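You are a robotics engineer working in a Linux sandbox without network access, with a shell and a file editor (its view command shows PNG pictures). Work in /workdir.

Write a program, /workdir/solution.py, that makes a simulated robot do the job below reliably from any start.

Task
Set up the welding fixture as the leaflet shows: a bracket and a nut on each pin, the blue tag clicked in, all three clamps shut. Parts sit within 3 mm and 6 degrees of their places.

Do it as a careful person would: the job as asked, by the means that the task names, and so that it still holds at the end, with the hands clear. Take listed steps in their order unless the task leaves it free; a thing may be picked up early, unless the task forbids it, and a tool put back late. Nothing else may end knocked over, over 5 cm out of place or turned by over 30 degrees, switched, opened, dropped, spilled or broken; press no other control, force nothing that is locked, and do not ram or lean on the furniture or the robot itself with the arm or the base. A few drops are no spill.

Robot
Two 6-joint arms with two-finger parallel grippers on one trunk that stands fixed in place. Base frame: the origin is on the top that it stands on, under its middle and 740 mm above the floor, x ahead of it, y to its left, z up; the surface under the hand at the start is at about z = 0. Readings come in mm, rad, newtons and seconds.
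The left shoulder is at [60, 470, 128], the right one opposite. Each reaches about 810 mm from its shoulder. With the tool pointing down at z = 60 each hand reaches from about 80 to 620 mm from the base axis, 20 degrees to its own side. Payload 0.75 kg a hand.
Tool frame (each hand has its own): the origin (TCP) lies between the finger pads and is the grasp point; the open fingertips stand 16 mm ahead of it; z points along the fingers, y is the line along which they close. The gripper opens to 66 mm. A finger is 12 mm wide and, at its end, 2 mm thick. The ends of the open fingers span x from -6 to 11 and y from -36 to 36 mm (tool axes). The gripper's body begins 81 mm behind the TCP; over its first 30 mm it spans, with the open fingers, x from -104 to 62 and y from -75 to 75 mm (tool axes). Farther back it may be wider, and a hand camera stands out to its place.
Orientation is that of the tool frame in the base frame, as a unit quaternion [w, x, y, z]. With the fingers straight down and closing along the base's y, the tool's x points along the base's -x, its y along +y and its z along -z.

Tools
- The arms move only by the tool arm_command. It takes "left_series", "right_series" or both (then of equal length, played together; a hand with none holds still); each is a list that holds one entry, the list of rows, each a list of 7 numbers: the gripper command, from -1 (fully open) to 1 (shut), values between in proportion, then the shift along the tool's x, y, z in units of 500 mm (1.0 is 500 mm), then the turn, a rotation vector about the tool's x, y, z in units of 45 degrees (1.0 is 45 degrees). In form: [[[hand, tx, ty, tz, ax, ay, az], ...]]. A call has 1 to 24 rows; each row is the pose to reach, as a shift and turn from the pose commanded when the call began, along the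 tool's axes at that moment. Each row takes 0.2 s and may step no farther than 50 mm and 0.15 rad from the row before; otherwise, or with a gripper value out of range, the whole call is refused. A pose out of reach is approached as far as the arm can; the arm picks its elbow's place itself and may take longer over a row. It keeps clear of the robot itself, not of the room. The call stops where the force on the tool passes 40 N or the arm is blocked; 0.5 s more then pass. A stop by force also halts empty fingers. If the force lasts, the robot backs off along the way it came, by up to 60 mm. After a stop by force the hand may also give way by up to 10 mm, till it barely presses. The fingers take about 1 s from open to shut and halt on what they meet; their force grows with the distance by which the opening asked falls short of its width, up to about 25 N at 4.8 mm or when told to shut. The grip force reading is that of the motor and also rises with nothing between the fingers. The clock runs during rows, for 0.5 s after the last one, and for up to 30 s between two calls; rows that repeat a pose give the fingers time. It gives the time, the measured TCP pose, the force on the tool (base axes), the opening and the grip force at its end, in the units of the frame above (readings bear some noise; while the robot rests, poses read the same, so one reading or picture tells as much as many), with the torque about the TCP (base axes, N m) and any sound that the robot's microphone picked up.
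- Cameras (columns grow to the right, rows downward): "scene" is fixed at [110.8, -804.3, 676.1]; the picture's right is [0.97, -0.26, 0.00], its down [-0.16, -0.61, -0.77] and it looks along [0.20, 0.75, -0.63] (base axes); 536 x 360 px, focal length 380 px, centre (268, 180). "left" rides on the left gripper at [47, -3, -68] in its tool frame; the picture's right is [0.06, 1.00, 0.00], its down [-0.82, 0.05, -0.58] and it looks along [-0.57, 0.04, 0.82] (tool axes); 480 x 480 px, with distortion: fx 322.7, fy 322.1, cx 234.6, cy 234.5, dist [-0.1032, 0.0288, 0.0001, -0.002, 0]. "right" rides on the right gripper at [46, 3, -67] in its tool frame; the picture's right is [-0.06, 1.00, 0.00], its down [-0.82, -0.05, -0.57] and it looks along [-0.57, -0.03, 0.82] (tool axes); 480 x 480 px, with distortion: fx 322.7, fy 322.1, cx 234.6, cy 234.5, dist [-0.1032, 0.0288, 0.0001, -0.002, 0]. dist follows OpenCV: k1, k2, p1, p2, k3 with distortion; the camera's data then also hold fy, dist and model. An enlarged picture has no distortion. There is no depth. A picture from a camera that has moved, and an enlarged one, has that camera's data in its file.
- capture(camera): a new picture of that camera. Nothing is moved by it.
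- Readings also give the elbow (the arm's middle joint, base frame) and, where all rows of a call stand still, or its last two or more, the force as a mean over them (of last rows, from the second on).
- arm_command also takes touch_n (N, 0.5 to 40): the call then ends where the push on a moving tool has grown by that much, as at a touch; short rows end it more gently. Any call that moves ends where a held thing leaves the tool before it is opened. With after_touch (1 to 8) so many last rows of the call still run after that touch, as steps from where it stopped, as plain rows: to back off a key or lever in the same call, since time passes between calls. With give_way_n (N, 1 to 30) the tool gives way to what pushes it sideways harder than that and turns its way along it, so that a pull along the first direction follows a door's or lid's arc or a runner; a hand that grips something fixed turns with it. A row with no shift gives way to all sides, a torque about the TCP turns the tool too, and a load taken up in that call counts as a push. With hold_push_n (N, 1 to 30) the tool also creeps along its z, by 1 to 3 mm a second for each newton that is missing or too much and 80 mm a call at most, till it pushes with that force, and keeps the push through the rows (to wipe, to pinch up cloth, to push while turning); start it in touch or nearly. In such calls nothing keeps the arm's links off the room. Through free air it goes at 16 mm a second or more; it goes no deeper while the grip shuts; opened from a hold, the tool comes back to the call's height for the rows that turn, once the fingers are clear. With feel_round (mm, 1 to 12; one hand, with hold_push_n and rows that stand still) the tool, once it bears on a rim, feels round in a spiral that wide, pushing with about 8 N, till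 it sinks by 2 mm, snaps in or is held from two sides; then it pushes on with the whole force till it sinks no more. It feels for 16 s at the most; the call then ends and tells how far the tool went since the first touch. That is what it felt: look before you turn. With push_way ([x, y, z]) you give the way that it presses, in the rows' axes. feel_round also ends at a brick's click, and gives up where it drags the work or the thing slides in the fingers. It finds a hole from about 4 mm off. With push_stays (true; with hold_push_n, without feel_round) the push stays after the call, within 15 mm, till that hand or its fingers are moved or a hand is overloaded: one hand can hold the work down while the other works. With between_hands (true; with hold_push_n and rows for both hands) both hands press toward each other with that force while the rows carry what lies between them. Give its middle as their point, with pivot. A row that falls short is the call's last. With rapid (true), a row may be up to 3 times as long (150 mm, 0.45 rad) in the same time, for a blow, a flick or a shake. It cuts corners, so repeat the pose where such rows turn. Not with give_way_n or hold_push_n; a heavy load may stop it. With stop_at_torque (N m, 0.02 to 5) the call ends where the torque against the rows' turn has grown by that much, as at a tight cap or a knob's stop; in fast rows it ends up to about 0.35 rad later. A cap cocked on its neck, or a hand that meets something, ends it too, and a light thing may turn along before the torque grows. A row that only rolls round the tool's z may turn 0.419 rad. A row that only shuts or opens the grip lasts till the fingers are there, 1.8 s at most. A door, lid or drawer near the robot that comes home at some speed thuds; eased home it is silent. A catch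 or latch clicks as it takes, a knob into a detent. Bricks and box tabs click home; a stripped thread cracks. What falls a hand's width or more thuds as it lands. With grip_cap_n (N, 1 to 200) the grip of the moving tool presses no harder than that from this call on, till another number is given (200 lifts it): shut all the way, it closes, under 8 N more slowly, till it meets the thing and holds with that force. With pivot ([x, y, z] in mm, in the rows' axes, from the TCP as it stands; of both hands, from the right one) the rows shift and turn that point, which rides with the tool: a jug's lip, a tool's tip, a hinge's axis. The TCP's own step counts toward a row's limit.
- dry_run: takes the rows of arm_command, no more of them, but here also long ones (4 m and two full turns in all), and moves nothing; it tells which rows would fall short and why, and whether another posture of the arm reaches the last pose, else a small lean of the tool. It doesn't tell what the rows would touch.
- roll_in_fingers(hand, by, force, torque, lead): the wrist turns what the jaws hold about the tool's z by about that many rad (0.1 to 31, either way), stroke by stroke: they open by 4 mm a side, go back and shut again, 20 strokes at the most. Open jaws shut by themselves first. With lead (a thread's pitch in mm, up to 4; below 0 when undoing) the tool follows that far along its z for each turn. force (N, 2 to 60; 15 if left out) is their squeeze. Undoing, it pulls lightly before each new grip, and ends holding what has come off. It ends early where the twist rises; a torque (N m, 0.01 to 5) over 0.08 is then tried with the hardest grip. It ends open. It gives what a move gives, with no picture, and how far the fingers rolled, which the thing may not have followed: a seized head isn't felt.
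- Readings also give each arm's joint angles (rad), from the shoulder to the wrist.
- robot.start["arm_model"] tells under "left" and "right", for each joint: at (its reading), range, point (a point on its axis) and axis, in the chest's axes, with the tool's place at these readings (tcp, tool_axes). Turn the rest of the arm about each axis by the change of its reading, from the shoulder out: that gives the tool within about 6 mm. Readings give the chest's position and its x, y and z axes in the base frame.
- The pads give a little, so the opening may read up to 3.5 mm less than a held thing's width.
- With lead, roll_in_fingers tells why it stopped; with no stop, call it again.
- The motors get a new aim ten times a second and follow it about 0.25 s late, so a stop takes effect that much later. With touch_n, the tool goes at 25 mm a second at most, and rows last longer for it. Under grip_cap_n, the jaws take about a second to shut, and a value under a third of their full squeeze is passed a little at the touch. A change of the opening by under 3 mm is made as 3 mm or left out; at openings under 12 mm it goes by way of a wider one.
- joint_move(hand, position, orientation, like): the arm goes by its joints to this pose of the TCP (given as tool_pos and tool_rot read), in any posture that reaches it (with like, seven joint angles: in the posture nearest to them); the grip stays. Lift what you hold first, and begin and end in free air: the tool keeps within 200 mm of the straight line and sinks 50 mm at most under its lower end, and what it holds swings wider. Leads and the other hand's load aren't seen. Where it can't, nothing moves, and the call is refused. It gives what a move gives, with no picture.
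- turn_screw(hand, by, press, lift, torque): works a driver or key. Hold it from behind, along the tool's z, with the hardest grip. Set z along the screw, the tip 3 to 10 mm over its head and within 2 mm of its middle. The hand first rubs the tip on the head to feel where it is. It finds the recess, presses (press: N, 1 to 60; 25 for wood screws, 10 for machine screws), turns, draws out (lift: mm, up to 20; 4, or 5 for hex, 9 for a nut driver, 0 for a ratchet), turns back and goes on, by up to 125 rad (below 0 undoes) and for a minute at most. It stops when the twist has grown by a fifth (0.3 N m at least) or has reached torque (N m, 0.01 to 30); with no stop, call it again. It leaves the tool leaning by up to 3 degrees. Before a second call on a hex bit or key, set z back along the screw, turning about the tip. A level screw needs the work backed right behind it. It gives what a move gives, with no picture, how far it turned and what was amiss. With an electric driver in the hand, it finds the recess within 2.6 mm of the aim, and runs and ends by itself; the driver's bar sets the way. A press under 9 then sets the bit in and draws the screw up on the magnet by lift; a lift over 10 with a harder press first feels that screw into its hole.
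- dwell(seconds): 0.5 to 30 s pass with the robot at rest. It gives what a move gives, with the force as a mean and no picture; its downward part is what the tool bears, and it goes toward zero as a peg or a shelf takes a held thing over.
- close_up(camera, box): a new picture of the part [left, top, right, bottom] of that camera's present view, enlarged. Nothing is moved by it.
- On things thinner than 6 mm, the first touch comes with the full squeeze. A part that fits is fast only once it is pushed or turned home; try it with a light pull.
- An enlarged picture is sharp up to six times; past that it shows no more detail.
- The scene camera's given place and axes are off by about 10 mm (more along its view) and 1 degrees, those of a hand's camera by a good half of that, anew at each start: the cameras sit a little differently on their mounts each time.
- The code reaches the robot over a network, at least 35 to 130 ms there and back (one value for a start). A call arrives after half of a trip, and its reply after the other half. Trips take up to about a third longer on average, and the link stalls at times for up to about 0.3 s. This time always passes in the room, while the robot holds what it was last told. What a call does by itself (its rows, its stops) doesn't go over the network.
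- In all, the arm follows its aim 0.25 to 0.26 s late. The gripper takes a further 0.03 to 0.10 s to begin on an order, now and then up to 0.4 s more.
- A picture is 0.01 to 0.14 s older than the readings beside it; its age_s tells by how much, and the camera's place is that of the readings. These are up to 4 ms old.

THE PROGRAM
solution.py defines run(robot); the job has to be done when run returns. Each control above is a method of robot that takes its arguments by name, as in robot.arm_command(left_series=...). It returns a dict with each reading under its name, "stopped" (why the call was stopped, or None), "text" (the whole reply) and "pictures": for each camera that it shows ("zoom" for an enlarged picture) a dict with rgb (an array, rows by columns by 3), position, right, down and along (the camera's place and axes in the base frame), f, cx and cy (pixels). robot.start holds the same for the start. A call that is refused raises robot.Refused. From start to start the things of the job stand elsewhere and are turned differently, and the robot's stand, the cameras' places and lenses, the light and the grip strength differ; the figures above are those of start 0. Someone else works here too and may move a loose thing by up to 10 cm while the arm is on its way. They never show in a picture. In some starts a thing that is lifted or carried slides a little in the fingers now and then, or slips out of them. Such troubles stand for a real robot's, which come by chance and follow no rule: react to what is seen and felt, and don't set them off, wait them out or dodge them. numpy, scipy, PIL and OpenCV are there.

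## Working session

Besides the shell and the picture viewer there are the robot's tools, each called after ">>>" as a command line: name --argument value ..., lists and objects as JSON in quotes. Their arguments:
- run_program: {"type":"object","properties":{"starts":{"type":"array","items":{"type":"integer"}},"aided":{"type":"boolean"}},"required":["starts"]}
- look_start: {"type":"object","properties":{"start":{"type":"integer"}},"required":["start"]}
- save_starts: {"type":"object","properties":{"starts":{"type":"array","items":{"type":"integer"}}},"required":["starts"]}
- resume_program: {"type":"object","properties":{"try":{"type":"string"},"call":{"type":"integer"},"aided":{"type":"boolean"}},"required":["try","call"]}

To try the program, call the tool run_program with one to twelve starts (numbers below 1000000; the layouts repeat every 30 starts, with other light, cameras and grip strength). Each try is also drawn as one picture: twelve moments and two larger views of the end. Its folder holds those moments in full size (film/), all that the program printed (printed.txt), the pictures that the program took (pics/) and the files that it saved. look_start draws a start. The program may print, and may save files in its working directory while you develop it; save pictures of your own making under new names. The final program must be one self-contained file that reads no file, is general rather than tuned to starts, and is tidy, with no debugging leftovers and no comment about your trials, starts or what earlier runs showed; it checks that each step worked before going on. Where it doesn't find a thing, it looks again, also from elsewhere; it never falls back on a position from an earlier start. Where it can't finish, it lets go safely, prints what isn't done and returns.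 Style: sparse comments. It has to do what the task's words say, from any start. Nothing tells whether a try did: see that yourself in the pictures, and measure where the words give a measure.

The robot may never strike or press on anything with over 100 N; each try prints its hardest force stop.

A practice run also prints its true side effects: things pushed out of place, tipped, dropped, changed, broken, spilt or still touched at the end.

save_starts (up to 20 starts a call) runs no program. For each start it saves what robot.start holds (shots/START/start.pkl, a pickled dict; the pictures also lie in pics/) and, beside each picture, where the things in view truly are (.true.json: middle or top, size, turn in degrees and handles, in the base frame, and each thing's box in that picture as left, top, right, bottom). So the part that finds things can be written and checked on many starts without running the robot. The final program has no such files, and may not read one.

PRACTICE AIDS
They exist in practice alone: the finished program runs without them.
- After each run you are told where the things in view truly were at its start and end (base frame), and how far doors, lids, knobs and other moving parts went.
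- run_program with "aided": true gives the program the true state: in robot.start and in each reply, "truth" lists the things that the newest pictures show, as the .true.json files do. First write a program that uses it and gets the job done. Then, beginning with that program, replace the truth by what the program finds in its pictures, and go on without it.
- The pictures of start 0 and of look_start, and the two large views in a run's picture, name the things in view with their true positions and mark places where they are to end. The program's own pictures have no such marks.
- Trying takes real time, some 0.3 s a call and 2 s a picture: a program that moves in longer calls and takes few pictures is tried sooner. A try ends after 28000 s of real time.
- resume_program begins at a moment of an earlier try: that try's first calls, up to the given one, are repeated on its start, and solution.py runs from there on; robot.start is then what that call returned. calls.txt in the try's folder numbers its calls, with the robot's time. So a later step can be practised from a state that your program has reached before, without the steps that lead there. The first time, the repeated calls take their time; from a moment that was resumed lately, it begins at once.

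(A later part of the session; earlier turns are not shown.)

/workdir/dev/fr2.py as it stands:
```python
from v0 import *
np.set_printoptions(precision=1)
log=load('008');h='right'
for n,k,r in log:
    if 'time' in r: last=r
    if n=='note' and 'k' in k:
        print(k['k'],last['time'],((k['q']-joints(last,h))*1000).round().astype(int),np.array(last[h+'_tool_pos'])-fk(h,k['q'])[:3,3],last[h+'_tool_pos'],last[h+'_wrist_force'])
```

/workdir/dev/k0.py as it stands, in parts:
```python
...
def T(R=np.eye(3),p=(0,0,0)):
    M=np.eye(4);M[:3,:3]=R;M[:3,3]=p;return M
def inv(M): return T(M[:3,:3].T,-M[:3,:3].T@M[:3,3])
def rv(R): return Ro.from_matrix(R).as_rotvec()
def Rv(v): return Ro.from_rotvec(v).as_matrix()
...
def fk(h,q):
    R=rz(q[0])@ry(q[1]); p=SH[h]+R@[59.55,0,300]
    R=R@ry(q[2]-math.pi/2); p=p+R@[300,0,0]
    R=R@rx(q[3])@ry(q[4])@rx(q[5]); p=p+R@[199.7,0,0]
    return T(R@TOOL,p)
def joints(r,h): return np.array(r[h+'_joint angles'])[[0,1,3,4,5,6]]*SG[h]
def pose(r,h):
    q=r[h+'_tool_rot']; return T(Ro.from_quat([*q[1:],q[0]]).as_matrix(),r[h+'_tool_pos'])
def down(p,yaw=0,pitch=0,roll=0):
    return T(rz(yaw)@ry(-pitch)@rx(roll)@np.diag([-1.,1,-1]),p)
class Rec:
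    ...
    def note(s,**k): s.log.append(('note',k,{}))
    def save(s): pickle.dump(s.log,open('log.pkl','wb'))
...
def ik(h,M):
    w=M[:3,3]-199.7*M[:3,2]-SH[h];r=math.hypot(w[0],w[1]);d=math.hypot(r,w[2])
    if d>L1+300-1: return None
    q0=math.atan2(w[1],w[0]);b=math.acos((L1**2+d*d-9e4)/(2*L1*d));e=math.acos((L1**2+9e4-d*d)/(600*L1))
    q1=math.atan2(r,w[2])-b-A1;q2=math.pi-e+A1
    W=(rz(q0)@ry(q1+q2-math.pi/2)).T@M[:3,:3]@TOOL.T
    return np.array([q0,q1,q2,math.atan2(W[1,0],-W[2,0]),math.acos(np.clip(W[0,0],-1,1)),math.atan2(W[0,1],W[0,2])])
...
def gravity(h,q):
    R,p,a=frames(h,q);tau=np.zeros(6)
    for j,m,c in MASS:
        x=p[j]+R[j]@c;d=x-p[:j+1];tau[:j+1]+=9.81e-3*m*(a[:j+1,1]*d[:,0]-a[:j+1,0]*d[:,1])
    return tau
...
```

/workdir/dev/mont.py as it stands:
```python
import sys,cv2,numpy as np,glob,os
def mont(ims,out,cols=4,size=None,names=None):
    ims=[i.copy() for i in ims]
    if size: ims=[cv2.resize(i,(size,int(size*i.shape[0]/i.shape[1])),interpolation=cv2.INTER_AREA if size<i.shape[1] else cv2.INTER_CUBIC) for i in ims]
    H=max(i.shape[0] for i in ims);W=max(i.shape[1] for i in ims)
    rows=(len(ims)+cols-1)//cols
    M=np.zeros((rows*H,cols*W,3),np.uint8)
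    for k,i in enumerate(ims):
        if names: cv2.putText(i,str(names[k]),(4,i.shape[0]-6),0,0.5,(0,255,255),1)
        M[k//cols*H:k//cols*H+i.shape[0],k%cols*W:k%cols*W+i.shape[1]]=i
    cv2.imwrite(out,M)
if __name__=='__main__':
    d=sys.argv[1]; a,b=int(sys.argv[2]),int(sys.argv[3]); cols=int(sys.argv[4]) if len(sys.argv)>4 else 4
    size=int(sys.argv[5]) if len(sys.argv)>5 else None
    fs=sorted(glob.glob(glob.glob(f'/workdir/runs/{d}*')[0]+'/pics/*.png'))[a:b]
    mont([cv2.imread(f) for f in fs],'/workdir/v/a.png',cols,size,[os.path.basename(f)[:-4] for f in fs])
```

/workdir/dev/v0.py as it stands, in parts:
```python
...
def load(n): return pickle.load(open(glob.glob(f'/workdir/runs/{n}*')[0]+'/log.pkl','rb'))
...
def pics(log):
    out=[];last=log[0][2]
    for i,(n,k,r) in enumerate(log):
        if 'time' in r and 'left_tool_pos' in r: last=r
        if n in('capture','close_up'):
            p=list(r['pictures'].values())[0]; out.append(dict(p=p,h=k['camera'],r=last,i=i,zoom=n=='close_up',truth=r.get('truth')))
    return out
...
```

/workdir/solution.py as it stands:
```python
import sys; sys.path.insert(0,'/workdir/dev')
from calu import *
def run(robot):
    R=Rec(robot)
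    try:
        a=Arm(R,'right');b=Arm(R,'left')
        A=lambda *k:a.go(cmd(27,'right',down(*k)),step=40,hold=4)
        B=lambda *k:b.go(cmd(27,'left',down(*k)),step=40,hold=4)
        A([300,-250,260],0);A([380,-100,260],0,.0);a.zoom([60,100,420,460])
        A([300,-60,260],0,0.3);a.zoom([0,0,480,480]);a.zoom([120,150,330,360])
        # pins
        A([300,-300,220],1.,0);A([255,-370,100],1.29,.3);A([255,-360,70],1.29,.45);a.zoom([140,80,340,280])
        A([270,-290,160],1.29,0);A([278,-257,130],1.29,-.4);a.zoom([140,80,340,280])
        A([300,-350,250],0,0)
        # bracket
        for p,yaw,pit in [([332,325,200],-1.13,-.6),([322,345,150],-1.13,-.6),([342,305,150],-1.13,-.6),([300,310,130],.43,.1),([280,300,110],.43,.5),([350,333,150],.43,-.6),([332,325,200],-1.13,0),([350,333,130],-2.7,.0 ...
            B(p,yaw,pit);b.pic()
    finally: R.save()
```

```bash
cd /workdir/dev; python3 fr1.py | cut -c1-200; cat ../runs/008_start27/solution.py;  python3 fr2.py | cut -c1-150 | head -70
```

```text
27 l   2.8   1.3 (2.1) |  15.1 -19.7 (9.5) |   7.6  -8.1 (8.0) |   2.6  -2.0 (2.9) |   3.6   0.8 (4.9) |   4.5   0.3 (2.9)
       -32  0.07 (0.37) |    12  0.86 (1.01) |  -175 -0.92 (1.81) |    -0 -0.01 (0.11) |    97  0.42 (1.75) |    -0 -0.00 (0.03)
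import sys; sys.path.insert(0,'/workdir/dev')
from plate import *
def run(robot):
    R=Rec(robot)
    try:
        a=Arm(R,'right');b=Arm(R,'left')
        a.go(down([300,-300,250],.5),hold=4);a.go(down([300,-100,200],.5),hold=4)
        q0=ik('right',a.C);s=np.array([1,1,1,2,2,2])*.001
        for k in [0,2,4,6,8,10,12,14,16,18,20,20,20,18,16,14,12,10,8,6,4,2,0,-2,-4,-6,-8,-10,-10,0,0,10,0,-10,0,40,40,0,0]:
            a.go(fk('right',q0+k*s),hold=0);R.note(k=k,q=q0+k*s)
        for i in range(3): R.dwell(seconds=2);R.note(k=k,q=q0+k*s)
    finally: R.save()
0 7.2 [  0 -15   2  -2  -1  -1] [ 0.9  1.  -5.5] [300.9, -99.0, 194.5] [-4.9, -8.4, -4.5]
2 8.1 [  0 -13   4   2   3   2] [ 2.2  1.4 -4.2] [300.2, -98.6, 194.3] [1.6, 0.1, 2.1]
4 8.8 [  1 -11   6   1   0   4] [ 1.8  1.7 -3.2] [297.8, -98.3, 193.9] [-2.1, -3.4, 0.0]
6 9.6 [-1 -9  8  5  4  6] [ 2.5  2.3 -1.7] [296.5, -97.7, 193.9] [0.8, 0.1, 2.4]
8 10.3 [-1 -9  5  4  0  0] [ 1.3  1.1 -3. ] [293.4, -98.9, 191.2] [1.7, 1.6, 3.2]
10 11.1 [ 1 -7  2 -1  4  4] [ 1.4  1.2 -3. ] [291.5, -98.8, 189.8] [1.0, 1.2, 2.8]
12 11.8 [ 0 -9  4  3 -1  4] [ 1.1  0.5 -2.5] [289.2, -99.5, 188.9] [-0.6, -1.6, -0.1]
14 12.7 [ 0 -7 -3 -2  3  1] [ 0.4 -0.1 -3.6] [286.5, -100.1, 186.4] [-1.5, -3.4, -0.5]
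16 13.4 [ 2 -5 -1  2  4  3] [ 1.8 -0.2 -2.6] [285.9, -100.3, 186.0] [1.0, 0.7, 1.4]
18 14.2 [-1 -6 -1  5  2  4] [ 0.9  0.1 -3.2] [283.0, -100.1, 184.1] [-1.3, -1.5, 0.7]
20 15.0 [-1 -6  0  2  5 -1] [ 0.9  0.5 -3. ] [281.0, -99.7, 182.9] [-0.1, -1.4, 1.9]
20 15.8 [-1 -6  0  2  3 -1] [ 0.5  0.2 -3.4] [280.6, -100.0, 182.5] [-1.8, -2.7, 0.3]
20 16.5 [-1 -6  0  2  3 -1] [ 0.4  0.2 -3.5] [280.5, -100.0, 182.4] [-1.3, -3.4, -0.2]
18 17.3 [ -3 -13  -2   1  -1  -5] [-0.9  0.4 -6.1] [281.2, -99.8, 181.2] [0.6, -0.3, 2.2]
16 18.0 [ -5 -15  -1  -3  -5  -9] [-2.2  0.7 -6.7] [281.9, -99.4, 181.9] [-5.5, -8.7, -3.8]
14 18.8 [ -5 -17  -1  -2  -7  -2] [-2.7  0.6 -8. ] [283.4, -99.4, 182.0] [-3.9, -6.3, -3.1]
12 19.6 [ -2 -19  -7  -6   3  -1] [ -1.4   1.  -10.5] [286.7, -99.0, 180.9] [2.3, 5.9, 3.2]
10 20.3 [ -4 -21 -10  -3   0  -5] [ -1.8   0.2 -12.2] [288.3, -99.8, 180.6] [1.4, 2.7, 1.4]
8 21.1 [ -2 -23 -11  -5  -4   3] [ -2.5  -0.4 -13.4] [289.6, -100.4, 180.8] [-2.1, -0.7, -0.9]
6 21.8 [ -4 -25 -13   0  -4  -1] [ -2.1  -0.9 -14.4] [291.9, -100.9, 181.2] [-2.2, -3.2, -3.3]
4 22.6 [ -3 -27 -11  -2  -7  -1] [ -2.5  -0.7 -14.9] [293.5, -100.7, 182.2] [-2.0, -3.9, -2.9]
2 23.3 [ -3 -29  -8  -1  -5  -4] [ -1.6  -0.1 -15.1] [296.4, -100.1, 183.4] [-2.2, -0.5, -3.0]
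0 24.1 [ -2 -31  -8  -5  -8  -4] [ -1.9  -0.3 -16.2] [298.1, -100.3, 183.8] [-2.1, -2.8, -3.6]
-2 24.8 [  0 -33 -10  -6  -5   1] [ -1.6   0.1 -17.2] [300.4, -99.9, 184.3] [1.5, 4.3, -0.5]
-4 25.6 [  3 -35 -10  -8  -3   2] [ -0.6  -0.4 -18.7] [303.4, -100.5, 184.3] [0.3, 0.6, -2.2]
-6 26.3 [  1 -35 -11  -2  -7  -2] [ -0.4  -1.2 -19.2] [305.5, -101.3, 185.3] [-0.4, -0.3, -4.2]
-8 27.1 [ -1 -37 -11   0  -6  -1] [ -0.7  -0.7 -20.1] [307.2, -100.9, 185.9] [1.4, 1.6, -2.6]
-10 27.8 [ -3 -39  -9   1  -7  -3] [ -1.2  -0.  -20.8] [308.7, -100.3, 186.8] [0.1, 0.7, -3.5]
-10 28.6 [ -3 -39  -9   1  -5  -3] [ -0.9   0.3 -20.5] [309.0, -100.0, 187.1] [1.0, 2.5, -1.6]
0 29.3 [  4 -29   1   0   5   5] [  3.    1.4 -12.6] [303.0, -98.6, 187.4] [2.8, 4.8, 0.7]
0 30.1 [  4 -28   1  -2   5   5] [  2.6   1.4 -12.6] [302.6, -98.6, 187.4] [3.0, 3.3, 0.0]
10 30.9 [  1 -18  -2   6   5   5] [ 2.7  0.6 -8.5] [292.8, -99.4, 184.3] [2.9, 3.1, 2.0]
0 31.7 [ -3 -28 -10  -5 -11  -2] [ -3.5  -0.8 -15.2] [296.5, -100.8, 184.8] [-2.8, -2.9, -3.6]
-10 32.5 [ -3 -38 -13  -4  -8  -3] [ -2.4  -0.1 -20.7] [307.5, -100.4, 186.9] [1.0, 1.3, -1.5]
0 33.2 [  0 -28  -6   2   5   1] [  1.1   0.8 -14.2] [301.1, -99.2, 185.8] [3.7, 4.7, 0.0]
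40 34.2 [ 2  4 -3  5  3  6] [ 1.7 -1.3  0. ] [261.8, -102.8, 173.4] [-0.3, 0.3, 1.7]
40 34.9 [ 0  2 -5  3 -1  4] [ 0.4 -1.4 -0.8] [260.5, -102.9, 172.6] [-0.2, -1.3, 0.8]
0 35.9 [ -2 -36 -19  -3  -6  -2] [ -2.8  -1.6 -21.1] [297.2, -101.6, 178.9] [1.8, 2.8, -1.5]
0 36.6 [ -2 -35 -19  -2  -1  -1] [ -2.   -0.9 -20.3] [298.0, -100.9, 179.7] [2.6, 3.3, 0.1]
0 39.1 [ -2 -33 -17  -2  -1  -1] [ -1.6  -0.8 -19.6] [298.4, -100.8, 180.4] [2.6, 4.4, -0.5]
0 41.7 [ -2 -31 -17  -2  -1  -1] [ -1.3  -0.7 -18.5] [298.7, -100.7, 181.5] [1.8, 3.1, -1.4]
0 44.2 [ -2 -31 -15  -2   1  -1] [ -1.   -0.8 -17.9] [299.0, -100.8, 182.1] [2.6, 3.1, -1.2]Traceback (most recent call last):
  File "/workdir/dev/fr1.py", line 12, in <module>
    if prev is not None and log[i+1][0]=='capture':
                            ~~~^^^^^
IndexError: list index out of range
```

```bash
cd /workdir/dev; cat > fr3.py <<'E'
from v0 import *
np.set_printoptions(precision=1)
AL=[]
for st in (27,21,23,14,28):
    log=load(f'007_start{st}')
    for h in('left','right'):
        E=[];Dq=[];Tq=[];prev=None
        for i,(n,k,r) in enumerate(log[:-1]):
            if n=='note' and k.get('h')==h:
                qc=ik(h,k['C']);rr=log[i-1][2]
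                if qc is None: continue
                qm=joints(rr,h)
                if prev is not None and log[i+1][0]=='capture' and qc[2]>.55:
                    back=ik(h,prev@T(Rv(rv((inv(prev)@k['C'])[:3,:3])*.93),(inv(prev)@k['C'])[:3,3]*.93))
                    if back is not None and abs(qc-qm).max()<.07:
                        E.append(qc-qm);Dq.append(qc-back);Tq.append(gravity(h,qm))
                prev=k['C']
        E=np.array(E)*1000;Dq=np.array(Dq);Tq=np.array(Tq);o=[];AL.append((E,Dq,Tq))
        for j in range(6):
            ok=abs(Dq[:,j])>.004;s=np.sign(Dq[:,j]);A=np.c_[Tq[:,j],s*abs(Tq[:,j])][ok] if j in(1,2) else np.c_[Tq[:,j],s][ok]
            c=np.linalg.lstsq(A,E[ok,j],rcond=None)[0];o.append(f'{c[0]:5.1f} {c[1]:5.1f} ({np.std(A@c-E[ok,j]):.1f})')
        print(st,h[0],' | '.join(o))
E,Dq,Tq=map(np.concatenate,zip(*AL))
for j in range(6):
    ok=abs(Dq[:,j])>.004;s=np.sign(Dq[:,j]);A=np.c_[np.ones(len(s)),Tq[:,j],s,s*abs(Tq[:,j])][ok]
    c=np.linalg.lstsq(A,E[ok,j],rcond=None)[0];print(j,c.round(2).tolist(),np.std(A@c-E[ok,j]),np.percentile(Tq[:,j],[5,50,95]))
E
python3 fr3.py
```

```text
27 l   0.0   2.6 (2.1) |  -3.2   2.6 (6.8) |  -2.0   2.1 (6.7) |  -3.7   3.4 (2.6) |   4.8   4.1 (5.1) |  -4.9   4.5 (3.0)
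27 r   0.0   2.7 (4.0) |  -2.8   1.9 (7.1) |  -1.9   1.3 (12.2) |  -3.5   3.0 (2.4) |   1.3   4.9 (6.9) |  34.6   3.0 (3.3)
21 l   0.0   2.9 (2.4) |  -3.1   2.6 (5.8) |  -1.7   1.6 (9.8) | -18.5   1.9 (2.9) |  -2.8   3.1 (5.0) | -29.7   4.7 (3.6)
21 r   0.0   2.2 (1.5) |  -3.0   2.7 (3.5) |  -2.5   2.1 (4.5) | -11.0   2.5 (1.7) |   4.4   3.5 (3.3) |  23.1   4.6 (2.4)
23 l   0.0   1.1 (4.9) |  -2.9   2.4 (7.6) |  -1.6   2.2 (9.3) | -13.7   2.2 (2.3) |  -9.6   4.0 (5.4) |  52.2   2.8 (5.4)
23 r   0.0   2.8 (2.8) |  -3.3   2.7 (7.6) |  -1.4   2.2 (11.2) | -10.1   2.4 (1.9) |   4.7   5.5 (5.5) |   9.8   3.6 (3.3)Traceback (most recent call last):
  File "/workdir/dev/fr3.py", line 20, in <module>
    ok=abs(Dq[:,j])>.004;s=np.sign(Dq[:,j]);A=np.c_[Tq[:,j],s*abs(Tq[:,j])][ok] if j in(1,2) else np.c_[Tq[:,j],s][ok]
           ~~^^^^^
IndexError: too many indices for array: array is 1-dimensional, but 2 were indexed
```

```bash
cd /workdir; cat > solution.py <<'E'
import sys; sys.path.insert(0,'/workdir/dev')
from plate import *
def run(robot):
    R=Rec(robot);rng=np.random.default_rng(0)
    try:
        a=Arm(R,'right');b=Arm(R,'left');h='right'
        b.go(down([280,400,300],0))
        def path(qs):
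            rows=[]
            for q in qs:
                D=inv(a.C)@fk(h,q);rows.append([-1.,*(D[:3,3]/500).tolist(),*(rv(D[:3,:3])/(math.pi/4)).tolist()])
            R.arm_command(right_series=[rows]);a.C=fk(h,qs[-1])
        a.go(down([300,-300,250],.5))
        for ip,(p,yaw,pit) in enumerate([([220,-60,110],.3,0),([280,-330,90],.3,0),([250,60,110],1.2,.2)]):
            a.go(down([p[0],p[1],200],yaw,pit));a.go(down(p,yaw,pit),hold=3)
            q0=ik(h,a.C);J=jac(h,q0);dn=np.linalg.solve(J,[0,0,-1,0,0,0]);print(dn*1000)
            for mode,(H,n,hold) in enumerate([(20,4,2),(20,8,2),(20,14,2),(20,8,6)]):
                d=dn*H;d=np.where(d<0,-1,1)*np.maximum(abs(d),.012);d[[0,3,5]]=.012
                for rep in range(5):
                    q=q0+rng.normal(0,.001,6)
                    path([q-d*.5,q-d*1.5-[0,.03,0,0,0,0],q-d*1.5-[0,.03,0,0,0,0],q-d*1.5-[0,.03,0,0,0,0],q-d*1.3]+[q-d*(1-(i+1)/n) for i in range(n)]+[q]*hold)
                    R.note(q=q,mode=mode,ip=ip,d=d)
            a.go(down([p[0],p[1],200],yaw,pit))
    finally: R.save()
E
```

```text
(no output)
```

>>> run_program --starts '[27]'

```text
start 27: the program ran to its end; ended at 257 s after 73 calls; force stops 0; side effects: none; picture: runs/011_start27/film.png
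truly, at the start (base frame, mm): copper electrode middle [497.0, -169.0, 15.0], turned -23.0 degrees; black locating pin middle [210.0, -275.0, 31.0], turned -106.0 degrees; white rest block middle [450.0, -333.0, 21.0], turned -4.0 degrees; bracket blank middle [107.0, 247.0, 17.0], turned 123.0 degrees; copper electrode middle [126.0, -161.0, 15.0], turned 119.0 degrees; white rest block middle [219.0, -522.0, 21.0], turned -106.0 degrees; bracket blank middle [332.0, 325.0, 17.0], turned -65.0 degrees; copper electrode middle [59.0, -260.0, 15.0], turned -59.0 degrees; white rest block middle [403.0, -467.0, 21.0], turned 47.0 degrees; bracket blank middle [510.0, 292.0, 17.0], turned 166.0 degrees; blue data tag middle [504.0, 84.0, 13.0], turned -132.0 degrees; pin and nut holder middle [273.0, -274.0, 13.0], turned -106.0 degrees; right red clamp middle [454.0, -100.0, 79.0], turned to 90.0 degrees (shut 0.0, open 90.0); middle red clamp middle [454.0, 0.0, 79.0], turned to 90.0 degrees (shut 0.0, open 90.0); left red clamp middle [454.0, 100.0, 79.0], turned to 90.0 degrees (shut 0.0, open 90.0); leaflet middle [643.0, 11.0, 133.0], turned -91.0 degrees
truly, at the end (base frame, mm): black locating pin middle [210.0, -275.0, 31.0], turned -106.0 degrees; white rest block middle [450.0, -333.0, 21.0], turned -4.0 degrees; bracket blank middle [107.0, 247.0, 17.0], turned 123.0 degrees; copper electrode middle [126.0, -161.0, 15.0], turned 119.0 degrees; white rest block middle [219.0, -522.0, 21.0], turned -106.0 degrees; bracket blank middle [332.0, 325.0, 17.0], turned -65.0 degrees; copper electrode middle [59.0, -260.0, 15.0], turned -59.0 degrees; bracket blank middle [510.0, 292.0, 17.0], turned 166.0 degrees; blue data tag middle [504.0, 84.0, 13.0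], turned -132.0 degrees; left red clamp middle [454.0, 100.0, 79.0], turned to 90.0 degrees (shut 0.0, open 90.0); middle red clamp middle [454.0, 0.0, 79.0], turned to 90.0 degrees (shut 0.0, open 90.0); pin and nut holder middle [273.0, -274.0, 13.0], turned -106.0 degrees; leaflet middle [643.0, 11.0, 133.0], turned -91.0 degrees
truly, parts that move: right red clamp turns from 0 (shut) to 90 (open) degrees: 90 at the start, 90 to 90 on the way, 90 at the end; middle red clamp turns from 0 (shut) to 90 (open) degrees: 90 at the start, 90 to 90 on the way, 90 at the end; left red clamp turns from 0 (shut) to 90 (open) degrees: 90 at the start, 90 to 90 on the way, 90 at the end
[ 0.    0.94  2.04 -0.   -2.98 -0.  ]
[ 0.    1.8   2.02 -0.   -3.82  0.  ]
[-0.    0.43  2.59 -0.01 -3.02  0.02]
```

```bash
cd /workdir/dev; cat > fr4.py <<'E'
from v0 import *
np.set_printoptions(precision=1)
log=load('011');h='right';G={}
for n,k,r in log:
    if 'time' in r: last=r
    if n=='note' and 'mode' in k:
        G.setdefault((k['ip'],k['mode']),[]).append(np.r_[(k['q']-joints(last,h))*1000,np.array(last[h+'_tool_pos'])-fk(h,k['q'])[:3,3],gravity(h,k['q'])[1:3]])
for k,v in G.items():
    v=np.array(v);print(k,v.mean(0),'sd',v.std(0)[:9])
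for k in((0,1),(2,1)):print(np.array(G[k]))
E
python3 fr4.py
```

```text
(0, 0) [ 1.  -3.6 -2.1  1.1 -5.7  1.7  0.1 -1.8 -2.3  7.3  4.1] sd [1.3 3.2 3.1 2.9 3.  2.5 0.2 0.6 1. ]
(0, 1) [ 0.4 -4.1  0.   5.6 -5.1  2.7  0.9 -1.4 -1.8  7.3  4.1] sd [1.1 2.3 2.2 1.  1.8 1.4 0.4 0.4 0.6]
(0, 2) [ 0.1 -5.1  0.7  3.5 -6.6  1.3  0.3 -1.5 -2.2  7.3  4.1] sd [2.9 2.8 2.1 2.  1.7 1.7 0.6 0.7 0.5]
(0, 3) [ 1.8 -4.8 -1.5  2.3 -1.4  0.9  0.7 -1.3 -2.7  7.3  4.1] sd [0.7 2.7 3.8 1.5 5.1 1.8 0.5 0.3 0.4]
(1, 0) [ 0.3 -0.9 -0.2 -0.  -3.4  3.2 -0.6 -0.5 -0.4  3.6  3.8] sd [4.  2.7 2.2 1.2 2.6 5.1 0.5 1.  0.2]
(1, 1) [ 3.5 -0.1  1.1  1.4 -4.7  4.1  0.1 -1.2  0.2  3.6  3.8] sd [2.7 2.  3.3 2.8 2.6 5.1 0.9 0.7 0.6]
(1, 2) [ 0.5 -0.9  0.4  1.2 -5.6  2.1 -0.5 -0.9 -0.2  3.6  3.8] sd [2.7 1.5 2.3 2.7 2.1 3.1 0.6 0.7 0.4]
(1, 3) [ 3.5 -0.5 -1.5 -0.1  0.4  5.9 -0.1 -1.1 -0.7  3.6  3.8] sd [2.  1.1 2.1 1.5 3.2 2.2 0.2 0.3 0.6]
(2, 0) [ 3.4 -5.6 -2.1  3.  -4.9  5.2  2.  -2.4 -4.3  9.4  4.5] sd [2.1 4.8 9.1 3.  5.4 3.2 0.9 0.8 0.7]
(2, 1) [ 3.6 -6.1 -3.2  1.9 -1.9  3.6  1.6 -1.9 -4.7  9.4  4.5] sd [1.5 2.6 4.1 0.6 3.  2.7 0.7 0.5 1. ]
(2, 2) [ 2.1 -6.  -3.1  1.4 -4.8  1.4  0.9 -1.9 -4.6  9.4  4.5] sd [0.8 1.9 6.1 2.6 3.6 2.4 0.4 0.7 1.7]
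(2, 3) [ 2.4 -6.5 -2.8  4.  -3.9  3.4  1.4 -2.1 -5.   9.4  4.5] sd [1.8 2.  3.8 0.8 2.7 2.5 0.9 0.4 0.6]
[[ 0.7 -8.   4.1  5.5 -6.7  4.1  0.7 -0.6 -1.9  7.3  4.1]
 [-0.9 -1.9 -1.9  6.5 -3.2  3.2  0.9 -1.6 -1.8  7.3  4.1]
 [-0.9 -3.   0.6  6.7 -7.5  1.7  0.4 -1.5 -1.   7.3  4.1]
 [ 1.5 -2.4 -1.4  3.8 -4.9  0.4  1.  -1.7 -1.4  7.3  4.1]
 [ 1.4 -5.4 -1.3  5.7 -3.1  4.1  1.8 -1.6 -2.8  7.3  4.1]]
[[  1.3 -10.1   1.1   2.7  -5.   -1.2   0.7  -1.2  -5.4   9.4   4.5]
 [  5.6  -7.9   1.6   2.5  -5.6   5.4   2.6  -1.8  -4.2   9.4   4.5]
 [  3.4  -5.7  -8.1   1.2   1.9   2.8   1.   -1.9  -6.1   9.4   4.5]
 [  3.   -3.4  -3.3   1.6   0.6   4.5   1.5  -1.6  -3.1   9.4   4.5]
 [  4.6  -3.6  -7.4   1.4  -1.3   6.6   2.   -2.8  -4.5   9.4   4.5]]
```

```bash
cd /workdir/dev; cat > fr5.py <<'E'
from v0 import *
np.set_printoptions(precision=1)
log=load('011');h='right';G={}
for n,k,r in log:
    if 'time' in r: last=r
    if n=='note' and 'mode' in k:
        q=ik(h,pose(last,h))
        G.setdefault((k['ip'],k['mode']),[]).append(np.r_[(k['q']-q)*1000,(q-joints(last,h))*1000,fk(h,joints(last,h))[:3,3]-last[h+'_tool_pos']])
for k,v in G.items():
    v=np.array(v);print(k,v.mean(0),'sd',v.std(0))
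L=load('007_start21');a=[]
for o in pics(L):
    a.append(o['r'][o['h']+'_tool_rot'])
print(np.array(a[:5]).tolist())
p=o['p'];print(p['position'].tolist(),p['right'].tolist())
E
python3 fr5.py
```

```text
(0, 0) [ 0.6 -3.6 -2.4  2.4 -4.8  0.2  0.4 -0.   0.2 -1.3 -1.   1.4 -0.1 -0.1  0.1] sd [1.7 3.3 3.4 3.6 3.6 2.8 0.5 0.7 1.3 1.4 1.2 1.6 0.2 0.3 0.3]
(0, 1) [ 0.6 -3.9 -0.4  6.  -4.   0.7 -0.2 -0.3  0.4 -0.4 -1.1  2.  -0.2 -0.1 -0. ] sd [1.2 1.9 2.1 0.8 1.8 1.2 0.9 0.8 0.9 0.7 0.9 0.9 0.4 0.1 0.3]
(0, 2) [ 0.3 -4.7 -0.5  3.8 -5.1 -0.  -0.2 -0.4  1.1 -0.2 -1.5  1.3 -0.1  0.1  0.1] sd [2.6 2.4 2.3 2.1 2.3 1.9 0.4 0.8 1.  0.3 1.3 0.8 0.2 0.2 0.2]
(0, 3) [ 1.3 -4.9 -1.9  3.  -1.4  0.1  0.5  0.   0.3 -0.7  0.   0.8  0.1  0.1  0.1] sd [1.3 2.4 3.7 1.3 4.7 1.6 0.9 0.4 0.5 0.5 0.8 0.9 0.3 0.2 0.2]
(1, 0) [-0.3 -0.9 -0.5  1.  -2.8  1.5  0.6  0.   0.3 -1.1 -0.7  1.6 -0.1  0.   0.1] sd [3.4 2.8 2.4 1.  2.  4.9 0.8 0.3 0.7 1.2 1.4 1.4 0.1 0.2 0.2]
(1, 1) [ 2.4  0.1  0.5  2.2 -3.4  2.5  1.  -0.2  0.6 -0.8 -1.3  1.6  0.  -0.1  0.1] sd [2.5 2.8 3.4 3.1 2.6 4.6 0.8 1.3 0.2 0.5 0.9 1.8 0.1 0.2 0.4]
(1, 2) [ 0.7 -1.   0.2  1.5 -4.8  1.5 -0.3  0.1  0.2 -0.3 -0.8  0.6 -0.1  0.1  0.1] sd [2.6 1.7 1.9 2.8 2.4 3.7 0.6 0.4 0.5 0.1 0.7 1.1 0.2 0.2 0.2]
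(1, 3) [ 3.4 -0.3 -2.5 -0.3  1.1  5.1  0.  -0.3  1.   0.2 -0.7  0.8  0.2  0.1  0.2] sd [1.3 1.5 1.9 1.7 2.6 2.7 0.9 0.5 0.5 0.4 1.  1.  0.1 0.2 0.1]
(2, 0) [ 3.7 -5.5 -3.   3.3 -3.9  4.5 -0.3 -0.1  0.9 -0.4 -1.   0.7 -0.2  0.1  0.2] sd [2.2 4.9 9.2 2.9 6.1 3.6 0.3 1.2 2.2 0.5 1.7 1.  0.3 0.2 0.2]
(2, 1) [ 3.  -5.5 -4.6  2.2 -0.3  2.1  0.6 -0.6  1.4 -0.3 -1.6  1.6  0.3 -0.1  0.1] sd [1.5 2.7 3.9 1.1 2.9 3.1 0.3 0.5 0.8 0.9 0.3 1.3 0.2 0.2 0.1]
(2, 2) [ 2.3 -6.2 -2.9  1.2 -3.4  0.2 -0.2  0.2 -0.2  0.2 -1.4  1.2 -0.2 -0.3 -0. ] sd [0.4 2.  7.1 2.5 4.9 1.7 0.7 0.4 1.4 0.7 1.4 1.2 0.3 0.3 0.4]
(2, 3) [ 2.  -6.4 -3.8  4.9 -2.5  2.   0.5 -0.   1.  -0.9 -1.4  1.3  0.1 -0.1  0.3] sd [1.9 1.9 4.  1.4 3.2 2.1 0.7 1.1 1.6 1.2 1.3 1.  0.3 0.2 0.2]
[[-0.05, 0.433, 0.9, 0.025], [-0.051, -0.434, 0.899, -0.027], [0.122, 0.518, 0.829, -0.171], [-0.002, 0.857, 0.515, 0.017], [0.011, 0.907, 0.422, 0.016]]
[200.3, -52.5, 271.0] [-0.536, 0.8414, 0.0688]
```

```bash
cd /workdir/dev; cat > fr5.py <<'E'
from v0 import *
np.set_printoptions(precision=1)
log=load('011');h='right';G={}
for n,k,r in log:
    if 'time' in r: last=r
    if n=='note' and 'mode' in k:
        M=pose(last,h);C=fk(h,k['q'])
        print(k['ip'],k['mode'],last['time'],M[:3,3]-C[:3,3],rv(M[:3,:3]@C[:3,:3].T)*1000,(k['q']-joints(last,h))*1000,last[h+'_mean force'])
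print(last['text'])
E
python3 fr5.py; head -c 1500 ../runs/011_start27/calls.txt
```

```text
0 0 12.5 [-0.  -2.3 -0.8] [-11.1   6.3  -0.7] [  2.9  -1.9  -1.1  -2.9 -11.5   2.1] [0.58, 1.17, 3.51]
0 0 15.3 [-0.1 -1.9 -2.7] [-11.5  -2.5   1.7] [-1.  -2.8 -5.4  5.7 -2.6  1.8] [0.71, 0.95, 3.58]
0 0 18.0 [-0.2 -2.6 -1.8] [-9.2 -1.8 -1.1] [ 0.4  1.  -6.   2.3 -4.5 -2.6] [0.74, 1.34, 3.3]
0 0 20.8 [ 0.4 -1.3 -2.2] [-9.3  5.4  1.4] [ 2.1 -6.7  2.2 -0.6 -5.6  5.1] [0.76, 1.34, 3.79]
0 0 23.5 [ 0.2 -1.2 -3.9] [-12.9   1.4   0.1] [ 0.6 -7.7 -0.5  1.1 -4.4  1.9] [0.9, 1.21, 3.22]
0 1 27.1 [ 0.7 -0.6 -1.9] [-10.2  -1.9   2.6] [ 0.7 -8.   4.1  5.5 -6.7  4.1] [1.05, 1.71, 3.64]
0 1 30.6 [ 0.9 -1.6 -1.8] [-8.7 -4.3  3.6] [-0.9 -1.9 -1.9  6.5 -3.2  3.2] [1.21, 0.87, 3.5]
0 1 34.2 [ 0.4 -1.5 -1. ] [-9.4 -2.4  1.6] [-0.9 -3.   0.6  6.7 -7.5  1.7] [1.02, 1.25, 3.49]
0 1 37.7 [ 1.  -1.7 -1.4] [-9.9 -1.3 -0.4] [ 1.5 -2.4 -1.4  3.8 -4.9  0.4] [0.91, 1.23, 3.69]
0 1 41.3 [ 1.8 -1.6 -2.8] [-10.5  -2.    1.9] [ 1.4 -5.4 -1.3  5.7 -3.1  4.1] [0.31, 0.0, 3.36]
0 2 46.1 [-0.4 -1.4 -2.3] [-13.1   0.    1.1] [-2.7 -4.9  0.   4.5 -6.6 -0.5] [0.37, 0.28, 3.26]
0 2 50.8 [ 1.2 -2.5 -1.3] [-7.5  1.7 -0.5] [ 4.3 -0.4 -2.1  0.8 -4.9  4.4] [0.91, 1.65, 3.28]
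0 2 55.6 [ 0.7 -1.9 -2. ] [-11.5   3.1  -1.4] [ 2.7 -4.4  0.1  1.7 -7.6  0.7] [0.26, 0.48, 3.33]
0 2 60.3 [-0.3 -0.6 -2.5] [-12.2  -0.2   2. ] [-2.2 -8.8  4.5  4.4 -9.3  0.6] [0.56, 0.13, 3.47]
0 2 65.1 [ 0.4 -0.9 -2.8] [-9.9 -2.8  2.4] [-1.5 -7.1  0.9  6.3 -4.7  1.4] [0.55, 0.55, 3.37]
0 3 69.4 [ 1.5 -1.4 -2.7] [-4.4 -0.7  0.2] [ 2.4 -2.2 -5.1  2.3  5.3  2.8] [0.66, 0.9, 3.39]
0 3 73.8 [ 0.8 -1.3 -2.5] [-4.5 -0.8 -2.5] [ 1.9 -1.3 -6.1  1.6  3.6 -1.3] [0.79, 0.84, 3.36]
0 3 78.1 [ 0.  -1.6 -3.4] [-12.6   1.7   1.5] [ 1.6 -6.8 -1.8  1.7 -2.7  2.3] [0.78, 1.91, 3.29]
0 3 82.5 [ 0.6 -1.1 -2.2] [-10.2  -1.5   1.5] [ 0.5 -5.4  1.7  5.1 -5.   1.9] [0.82, 0.88, 3.43]
0 3 86.8 [ 0.6 -0.8 -2.5] [-11.6   2.9  -2.2] [ 2.4 -8.5  3.7  0.7 -8.1 -1.1] [0.57, 0.85, 2.99]
1 0 96.3 [-0.6  0.3 -0.1] [-2.8  1.4  1.1] [-3.5 -0.7  1.7  0.6 -5.5 -1. ] [0.29, -0.33, 3.41]
1 0 99.0 [-0.4 -0.8 -0.3] [-4.5  5.   2.2] [ 1.3 -2.3  1.   2.  -6.4  3. ] [1.35, -0.21, 3.86]
1 0 101.8 [-1.5  0.3 -0.4] [0.1 1.2 2.3] [-3.9  1.7 -3.4 -1.   1.  -1.1] [0.39, 0.89, 4.14]
1 0 104.5 [-0.2  0.1 -0.8] [-4.4  5.5  0. ] [ 0.4 -5.4  1.9 -1.6 -3.   2.1] [0.38, -0.59, 3.76]
1 0 107.3 [-0.3 -2.3 -0.4] [-3.6  2.3  6. ] [ 7.   2.1 -2.3 -0.1 -3.2 12.8] [0.9, -0.68, 4.56]
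1 1 110.8 [-0.2 -0.  -0.4] [-2.6  4.5  1.6] [ 1.4 -1.5  2.7 -0.5 -5.4  5.2] [-0.34, 0.3, 3.85]
1 1 114.4 [ 1.1 -1.2  0.7] [-2.9  3.2  1.3] [ 7.  -2.7  5.4 -0.4 -8.9  9.4] [0.36, 0.39, 4.36]
1 1 117.9 [ 0.7 -2.  -0.2] [-7.  -2.6 -1.9] [ 4.2  0.2 -0.6  7.  -2.3 -1.8] [0.8, -0.29, 3.9]
1 1 121.5 [-1.5 -0.9 -0.4] [-1.1  1.2 -0.2] [-0.6  3.3 -4.4  0.  -1.5 -1.9] [0.68, -0.2, 3.84]
1 1 125.0 [ 0.5 -1.7  1.1] [-2.4  0.5  4.9] [ 5.3  0.3  2.1  1.  -5.3  9.5] [1.14, -0.56, 4.31]
1 2 129.8 [-0.9 -0.2 -1. ] [-2.9  4.5 -0.3] [-2.5 -2.6 -1.8 -0.2 -2.8 -1.8] [0.12, -0.29, 3.39]
1 2 134.6 [ 0.2 -1.9  0.3] [-6.6  5.4  2.3] [ 4.3 -1.2  3.9  2.5 -9.4  5.4] [0.61, -0.42, 4.29]
1 2 139.3 [ 0.1 -1.3 -0.2] [-6.3  2.   4.4] [ 0.8 -1.6  1.3  4.6 -4.7  4.1] [0.61, -0.28, 3.92]
1 2 144.1 [-0.8 -0.2 -0. ] [-4.7  3.1 -0. ] [-2.7 -1.   0.9  2.4 -5.  -1.5] [0.78, -0.7, 3.94]
1 2 148.8 [-1.4 -0.8 -0.1] [-0.1  5.2  1. ] [ 2.5  1.9 -2.3 -3.3 -5.9  4.1] [0.63, 0.85, 3.82]
1 3 153.2 [ 0.1 -1.2 -0.2] [-2.3  2.3 -0.2] [ 4.9 -0.3  0.8  0.6 -3.6  5.3] [0.89, -0.38, 4.07]
1 3 157.5 [ 0.2 -1.2 -1.5] [0.6 2.4 2.5] [ 6.7 -2.1 -3.3 -1.9  3.5  9.7] [0.79, -0.27, 4.14]
1 3 161.9 [-0.  -0.5 -0.2] [1.  2.6 2.2] [ 2.1 -0.9  1.1 -1.6 -1.4  6.6] [0.66, 0.05, 4.03]
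1 3 166.2 [-0.3 -1.1 -1.4] [-1.2  0.8  2.4] [ 2.3 -0.6 -4.1  0.5  4.8  4.3] [0.24, 0.45, 4.02]
1 3 170.6 [-0.4 -1.3 -0.4] [-1.6 -0.4  0.7] [ 1.5  1.2 -2.2  2.  -1.5  3.6] [0.66, -0.3, 3.94]
2 0 180.7 [ 0.2 -2.7 -4.1] [-12.2  -2.1   0.4] [ -0.1  -0.5 -11.3   5.6  -0.3  -0. ] [1.03, 1.78, 3.57]
2 0 183.4 [ 2.9 -3.8 -5. ] [-11.9  -1.5   3.4] [  5.2   0.4 -14.5   2.8   3.1   8.7] [0.9, 1.73, 3.4]
2 0 186.2 [ 2.4 -1.6 -3.5] [-12.7  -2.8   0.7] [  2.7 -10.    7.7   6.9  -9.7   3.9] [1.04, 1.95, 3.85]
2 0 188.9 [ 2.4 -2.1 -3.6] [-12.7   4.1   2.5] [ 5.8 -6.8  1.2 -1.4 -7.1  8.4] [0.84, 1.86, 3.22]
2 0 191.7 [ 2.2 -1.7 -5.1] [-16.1   3.7  -1.7] [  3.6 -11.4   6.3   0.9 -10.5   4.9] [0.02, -0.44, 2.5]
2 1 195.3 [ 0.7 -1.2 -5.4] [-13.    1.1  -4. ] [  1.3 -10.1   1.1   2.7  -5.   -1.2] [0.25, -0.18, 3.06]
2 1 198.8 [ 2.6 -1.8 -4.2] [-11.3   1.    0.1] [ 5.6 -7.9  1.6  2.5 -5.6  5.4] [0.78, 1.81, 3.43]
2 1 202.4 [ 1.  -1.9 -6.1] [-10.8   2.8  -0.3] [ 3.4 -5.7 -8.1  1.2  1.9  2.8] [-0.1, -1.13, 2.04]
2 1 205.9 [ 1.5 -1.6 -3.1] [-6.5 -0.4  1.4] [ 3.  -3.4 -3.3  1.6  0.6  4.5] [1.4, 1.6, 3.25]
2 1 209.5 [ 2.  -2.8 -4.5] [-12.    0.8  -0.8] [ 4.6 -3.6 -7.4  1.4 -1.3  6.6] [0.66, 1.63, 3.28]
2 2 214.2 [ 1.1 -1.9 -5.4] [-14.5   2.1  -2.9] [ 2.8 -8.5 -3.6  2.3 -5.8 -0.3] [1.05, 1.98, 3.17]
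2 2 219.0 [ 1.3 -1.1 -2.1] [-9.1  0.4 -2.8] [ 1.4 -4.8  1.9  3.5 -6.3  1.3] [0.7, 1.8, 3.22]
2 2 223.7 [ 0.2 -1.2 -3.8] [-11.9   8.2  -3.4] [ 0.8 -8.2  3.9 -3.8 -9.9 -1.5] [0.56, 1.9, 3.67]
2 2 228.5 [ 1.4 -2.  -4.4] [-10.9   1.4  -1.4] [ 2.7 -4.5 -3.8  2.5 -3.2  2.1] [0.94, 1.44, 3.46]
2 2 233.2 [ 0.8 -3.2 -7.1] [-14.6   2.9   0.6] [  2.5  -4.2 -13.7   2.7   1.    5.5] [1.28, 2.63, 3.38]
2 3 237.6 [ 2.  -2.3 -4.1] [-13.7  -2.9   0.7] [ 3.9 -5.6 -1.5  3.8 -5.7  5.4] [0.86, 1.75, 3.61]
2 3 241.9 [ 1.1 -1.4 -4.8] [-14.8   0.1   1.2] [  1.9 -10.2   4.1   4.4  -8.1   4. ] [0.33, -0.3, 2.76]
2 3 246.3 [ 2.7 -2.7 -5.9] [-12.5   0.8   0. ] [ 5.1 -6.8 -5.4  2.6 -0.3  5.8] [-0.14, -1.51, 2.21]
2 3 250.7 [ 0.1 -2.  -5. ] [-13.   -0.8  -0.5] [ 0.3 -4.5 -6.7  5.1 -2.5 -1.1] [0.92, 1.82, 3.41]
2 3 255.0 [ 1.2 -2.1 -5.1] [-15.3  -0.6   1.1] [ 1.1 -5.2 -4.5  4.3 -3.2  2.8] [0.7, 1.15, 3.55]
time: 256.6
left_tool_pos: [280.1, 401.2, 295.6]
left_tool_rot: [-0.007, 0.002, 1.0, 0.001]
left_wrist_force: [-0.6, 0.0, 0.8]
left_mean force: [-0.18, -0.32, -0.07]
left_ft_torque: [0.02, 0.02, 0.01]
left_gripper_width: 66.0
left_gripper_force: 0.0
left_joint angles: [0.3, -0.391, 0.0, 1.735, 0.003, 1.812, 0.297]
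left_elbow: [4.0, 487.0, 428.1]
right_tool_pos: [250.8, 57.6, 189.8]
right_tool_rot: [0.077, -0.561, 0.823, 0.05]
right_wrist_force: [-5.4, -15.6, -5.7]
right_mean force: [-4.6, -13.84, -4.93]
right_ft_torque: [0.25, -0.15, -0.06]
right_gripper_width: 66.0
right_gripper_force: 0.1
right_joint angles: [1.227, 0.654, 0.0, 0.726, -0.01, 1.578, 0.028]
right_elbow: [137.0, -253.0, 330.1]
right joints allow a turn about the tool's z of: [2.967, -2.967]
chest position: [0.1, -0.1, 128.2]
chest axes: [[1.0, 0.0, 0.0], [0.0, 1.0, 0.0], [0.0, 0.0, 1.0]]
1 0.8 s joint_move
2 1.6 s joint_move
3 3.5 s arm_command
4 5.2 s arm_command
5 8.0 s arm_command
6 9.8 s arm_command
7 12.5 s arm_command
8 15.3 s arm_command
9 18.0 s arm_command
10 20.8 s arm_command
11 23.5 s arm_command
12 27.1 s arm_command
13 30.6 s arm_command
14 34.2 s arm_command
15 37.7 s arm_command
16 41.3 s arm_command
17 46.1 s arm_command
18 50.8 s arm_command
19 55.6 s arm_command
20 60.3 s arm_command
21 65.1 s arm_command
22 69.4 s arm_command
23 73.8 s arm_command
24 78.1 s arm_command
25 82.5 s arm_command
26 86.8 s arm_command
27 88.6 s arm_command
28 91.5 s arm_command
29 93.5 s arm_command
30 96.3 s arm_command
31 99.0 s arm_command
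32 101.8 s arm_command
33 104.5 s arm_command
34 107.3 s arm_command
35 110.8 s arm_command
36 114.4 s arm_command
37 117.9 s arm_command
38 121.5 s arm_command
39 125.0 s arm_command
40 129.8 s arm_command
41 134.6 s arm_command
42 139.3 s arm_command
43 144.1 s arm_command
44 148.8 s arm_command
45 153.2 s arm_command
46 157.5 s arm_command
47 161.9 s arm_command
48 166.2 s arm_command
49 170.6 s arm_command
50 172.3 s arm_command
51 176.1 s arm_command
52 177.8 s arm_command
53 180.7 s arm_command
54 183.4 s arm_command
55 186.2 s arm_command
56 188.9 s arm_command
57 191.7 s arm_command
58 195.3 s arm_command
59 198.8 s arm_command
60 202.4 s arm_command
61 205.9 s arm_command
62 209.5 s arm_command
63 214.2 s arm_command
64 219.0 s arm_command
65 223.7 s arm_command
66 228.5 s arm_command
67 233.2 s arm_command
68 237.
```

```bash
cd /workdir; df -h . | tail -1; python3 - <<'E'
import json,glob
seen={}
for s in range(30):
    T={}
    for f in glob.glob(f'shots/{s}/pics/*.true.json'):
        d=json.load(open(f));d=d if isinstance(d,list) else d.get('things',d)
        for t in d:
            seen.setdefault(t['name'],t);T[t['name']]=t
    o=[]
    for k in T:
        if 'clamp' in k or 'leaf' in k or 'holder' in k or 'nut' in k or 'fixt' in k: o.append((k[:9],T[k].get('middle'),T[k].get('turn',T[k].get('turned'))))
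    if any('leaf' in a[0] for a in o):print(s,o)
for k,v in seen.items():print(v)
E
```

```text
/dev/vda        252G  1.9G   80G   3% /
21 [('pin and n', None, None), ('right red', None, None), ('leaflet', None, None), ('middle re', None, None), ('left red ', None, None)]
23 [('pin and n', None, None), ('right red', None, None), ('left red ', None, None), ('leaflet', None, None)]
27 [('pin and n', None, None), ('right red', None, None), ('middle re', None, None), ('left red ', None, None), ('leaflet', None, None)]
{'name': 'copper electrode', 'centre': [330.0, -324.0, 15.0], 'size': [30.0, 30.0, 30.0], 'yaw': 168.0, 'tilt': 0, 'foot_top_z': [0.0, 30.0], 'box': [298, 258, 312, 277]}
{'name': 'black locating pin', 'centre': [260.0, -212.0, 31.0], 'size': [12.0, 12.0, 53.0], 'yaw': -85.0, 'tilt': 0, 'foot_top_z': [4.0, 57.0], 'box': [259, 222, 264, 236]}
{'name': 'white rest block', 'centre': [130.0, -66.0, 21.0], 'size': [79.0, 24.0, 42.0], 'yaw': 174.0, 'tilt': 0, 'foot_top_z': [0.0, 42.0], 'box': [182, 191, 215, 212]}
{'name': 'weld nut', 'centre': [257.0, -176.0, 24.0], 'size': [17.0, 20.0, 8.0], 'yaw': -85.0, 'tilt': 0, 'foot_top_z': [20.0, 28.0], 'box': [253, 219, 260, 227]}
{'name': 'bracket blank', 'centre': [349.0, 367.0, 17.0], 'size': [165.0, 66.0, 34.0], 'yaw': -105.0, 'tilt': 0, 'foot_top_z': [0.0, 35.0], 'box': [237, 100, 256, 129]}
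{'name': 'blue data tag', 'centre': [442.0, -185.0, 13.0], 'size': [24.0, 24.0, 25.0], 'yaw': 43.0, 'tilt': 0, 'foot_top_z': [0.0, 25.0], 'box': [324, 209, 334, 223]}
{'name': 'middle red clamp', 'centre': [454.0, 50.0, 79.0], 'handles': [[482.0, 50.0, 66.0]], 'moves': 'turns', 'axis': [0.0, 1.0, 0.0], 'pivot': [427.0, 50.0, 66.0], 'now': 90.0, 'shut_open': [0.0, 90.0], 'box': [291, 127, 322, 149]}
{'name': 'pin and nut holder', 'centre': [350.0, -262.0, 13.0], 'size': [68.0, 170.0, 26.0], 'yaw': -102.0, 'tilt': 0, 'foot_top_z': [0.0, 26.0], 'box': [284, 171, 353, 222]}
{'name': 'right red clamp', 'centre': [404.0, -150.0, 79.0], 'handles': [[432.0, -150.0, 66.0]], 'moves': 'turns', 'axis': [0.0, 1.0, 0.0], 'pivot': [377.0, -150.0, 66.0], 'now': 90.0, 'shut_open': [0.0, 90.0], 'box': [273, 110, 296, 130]}
{'name': 'leaflet', 'centre': [597.0, -104.0, 133.0], 'size': [420.0, 193.0, 265.0], 'yaw': -89.0, 'tilt': 0, 'foot_top_z': [0.0, 265.0], 'box': [170, 24, 301, 153]}
{'name': 'left red clamp', 'centre': [404.0, 50.0, 79.0], 'handles': [[432.0, 50.0, 66.0]], 'moves': 'turns', 'axis': [0.0, 1.0, 0.0], 'pivot': [377.0, 50.0, 66.0], 'now': 90.0, 'shut_open': [0.0, 90.0], 'box': [223, 135, 243, 155]}
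```

```bash
cd /workdir; ls runs/006_start27/pics/*.png | wc -l; ls runs/005_start27/pics/*.png | wc -l; python3 dev/mont.py 006 3 27 6 260
```

```text
31
6
```

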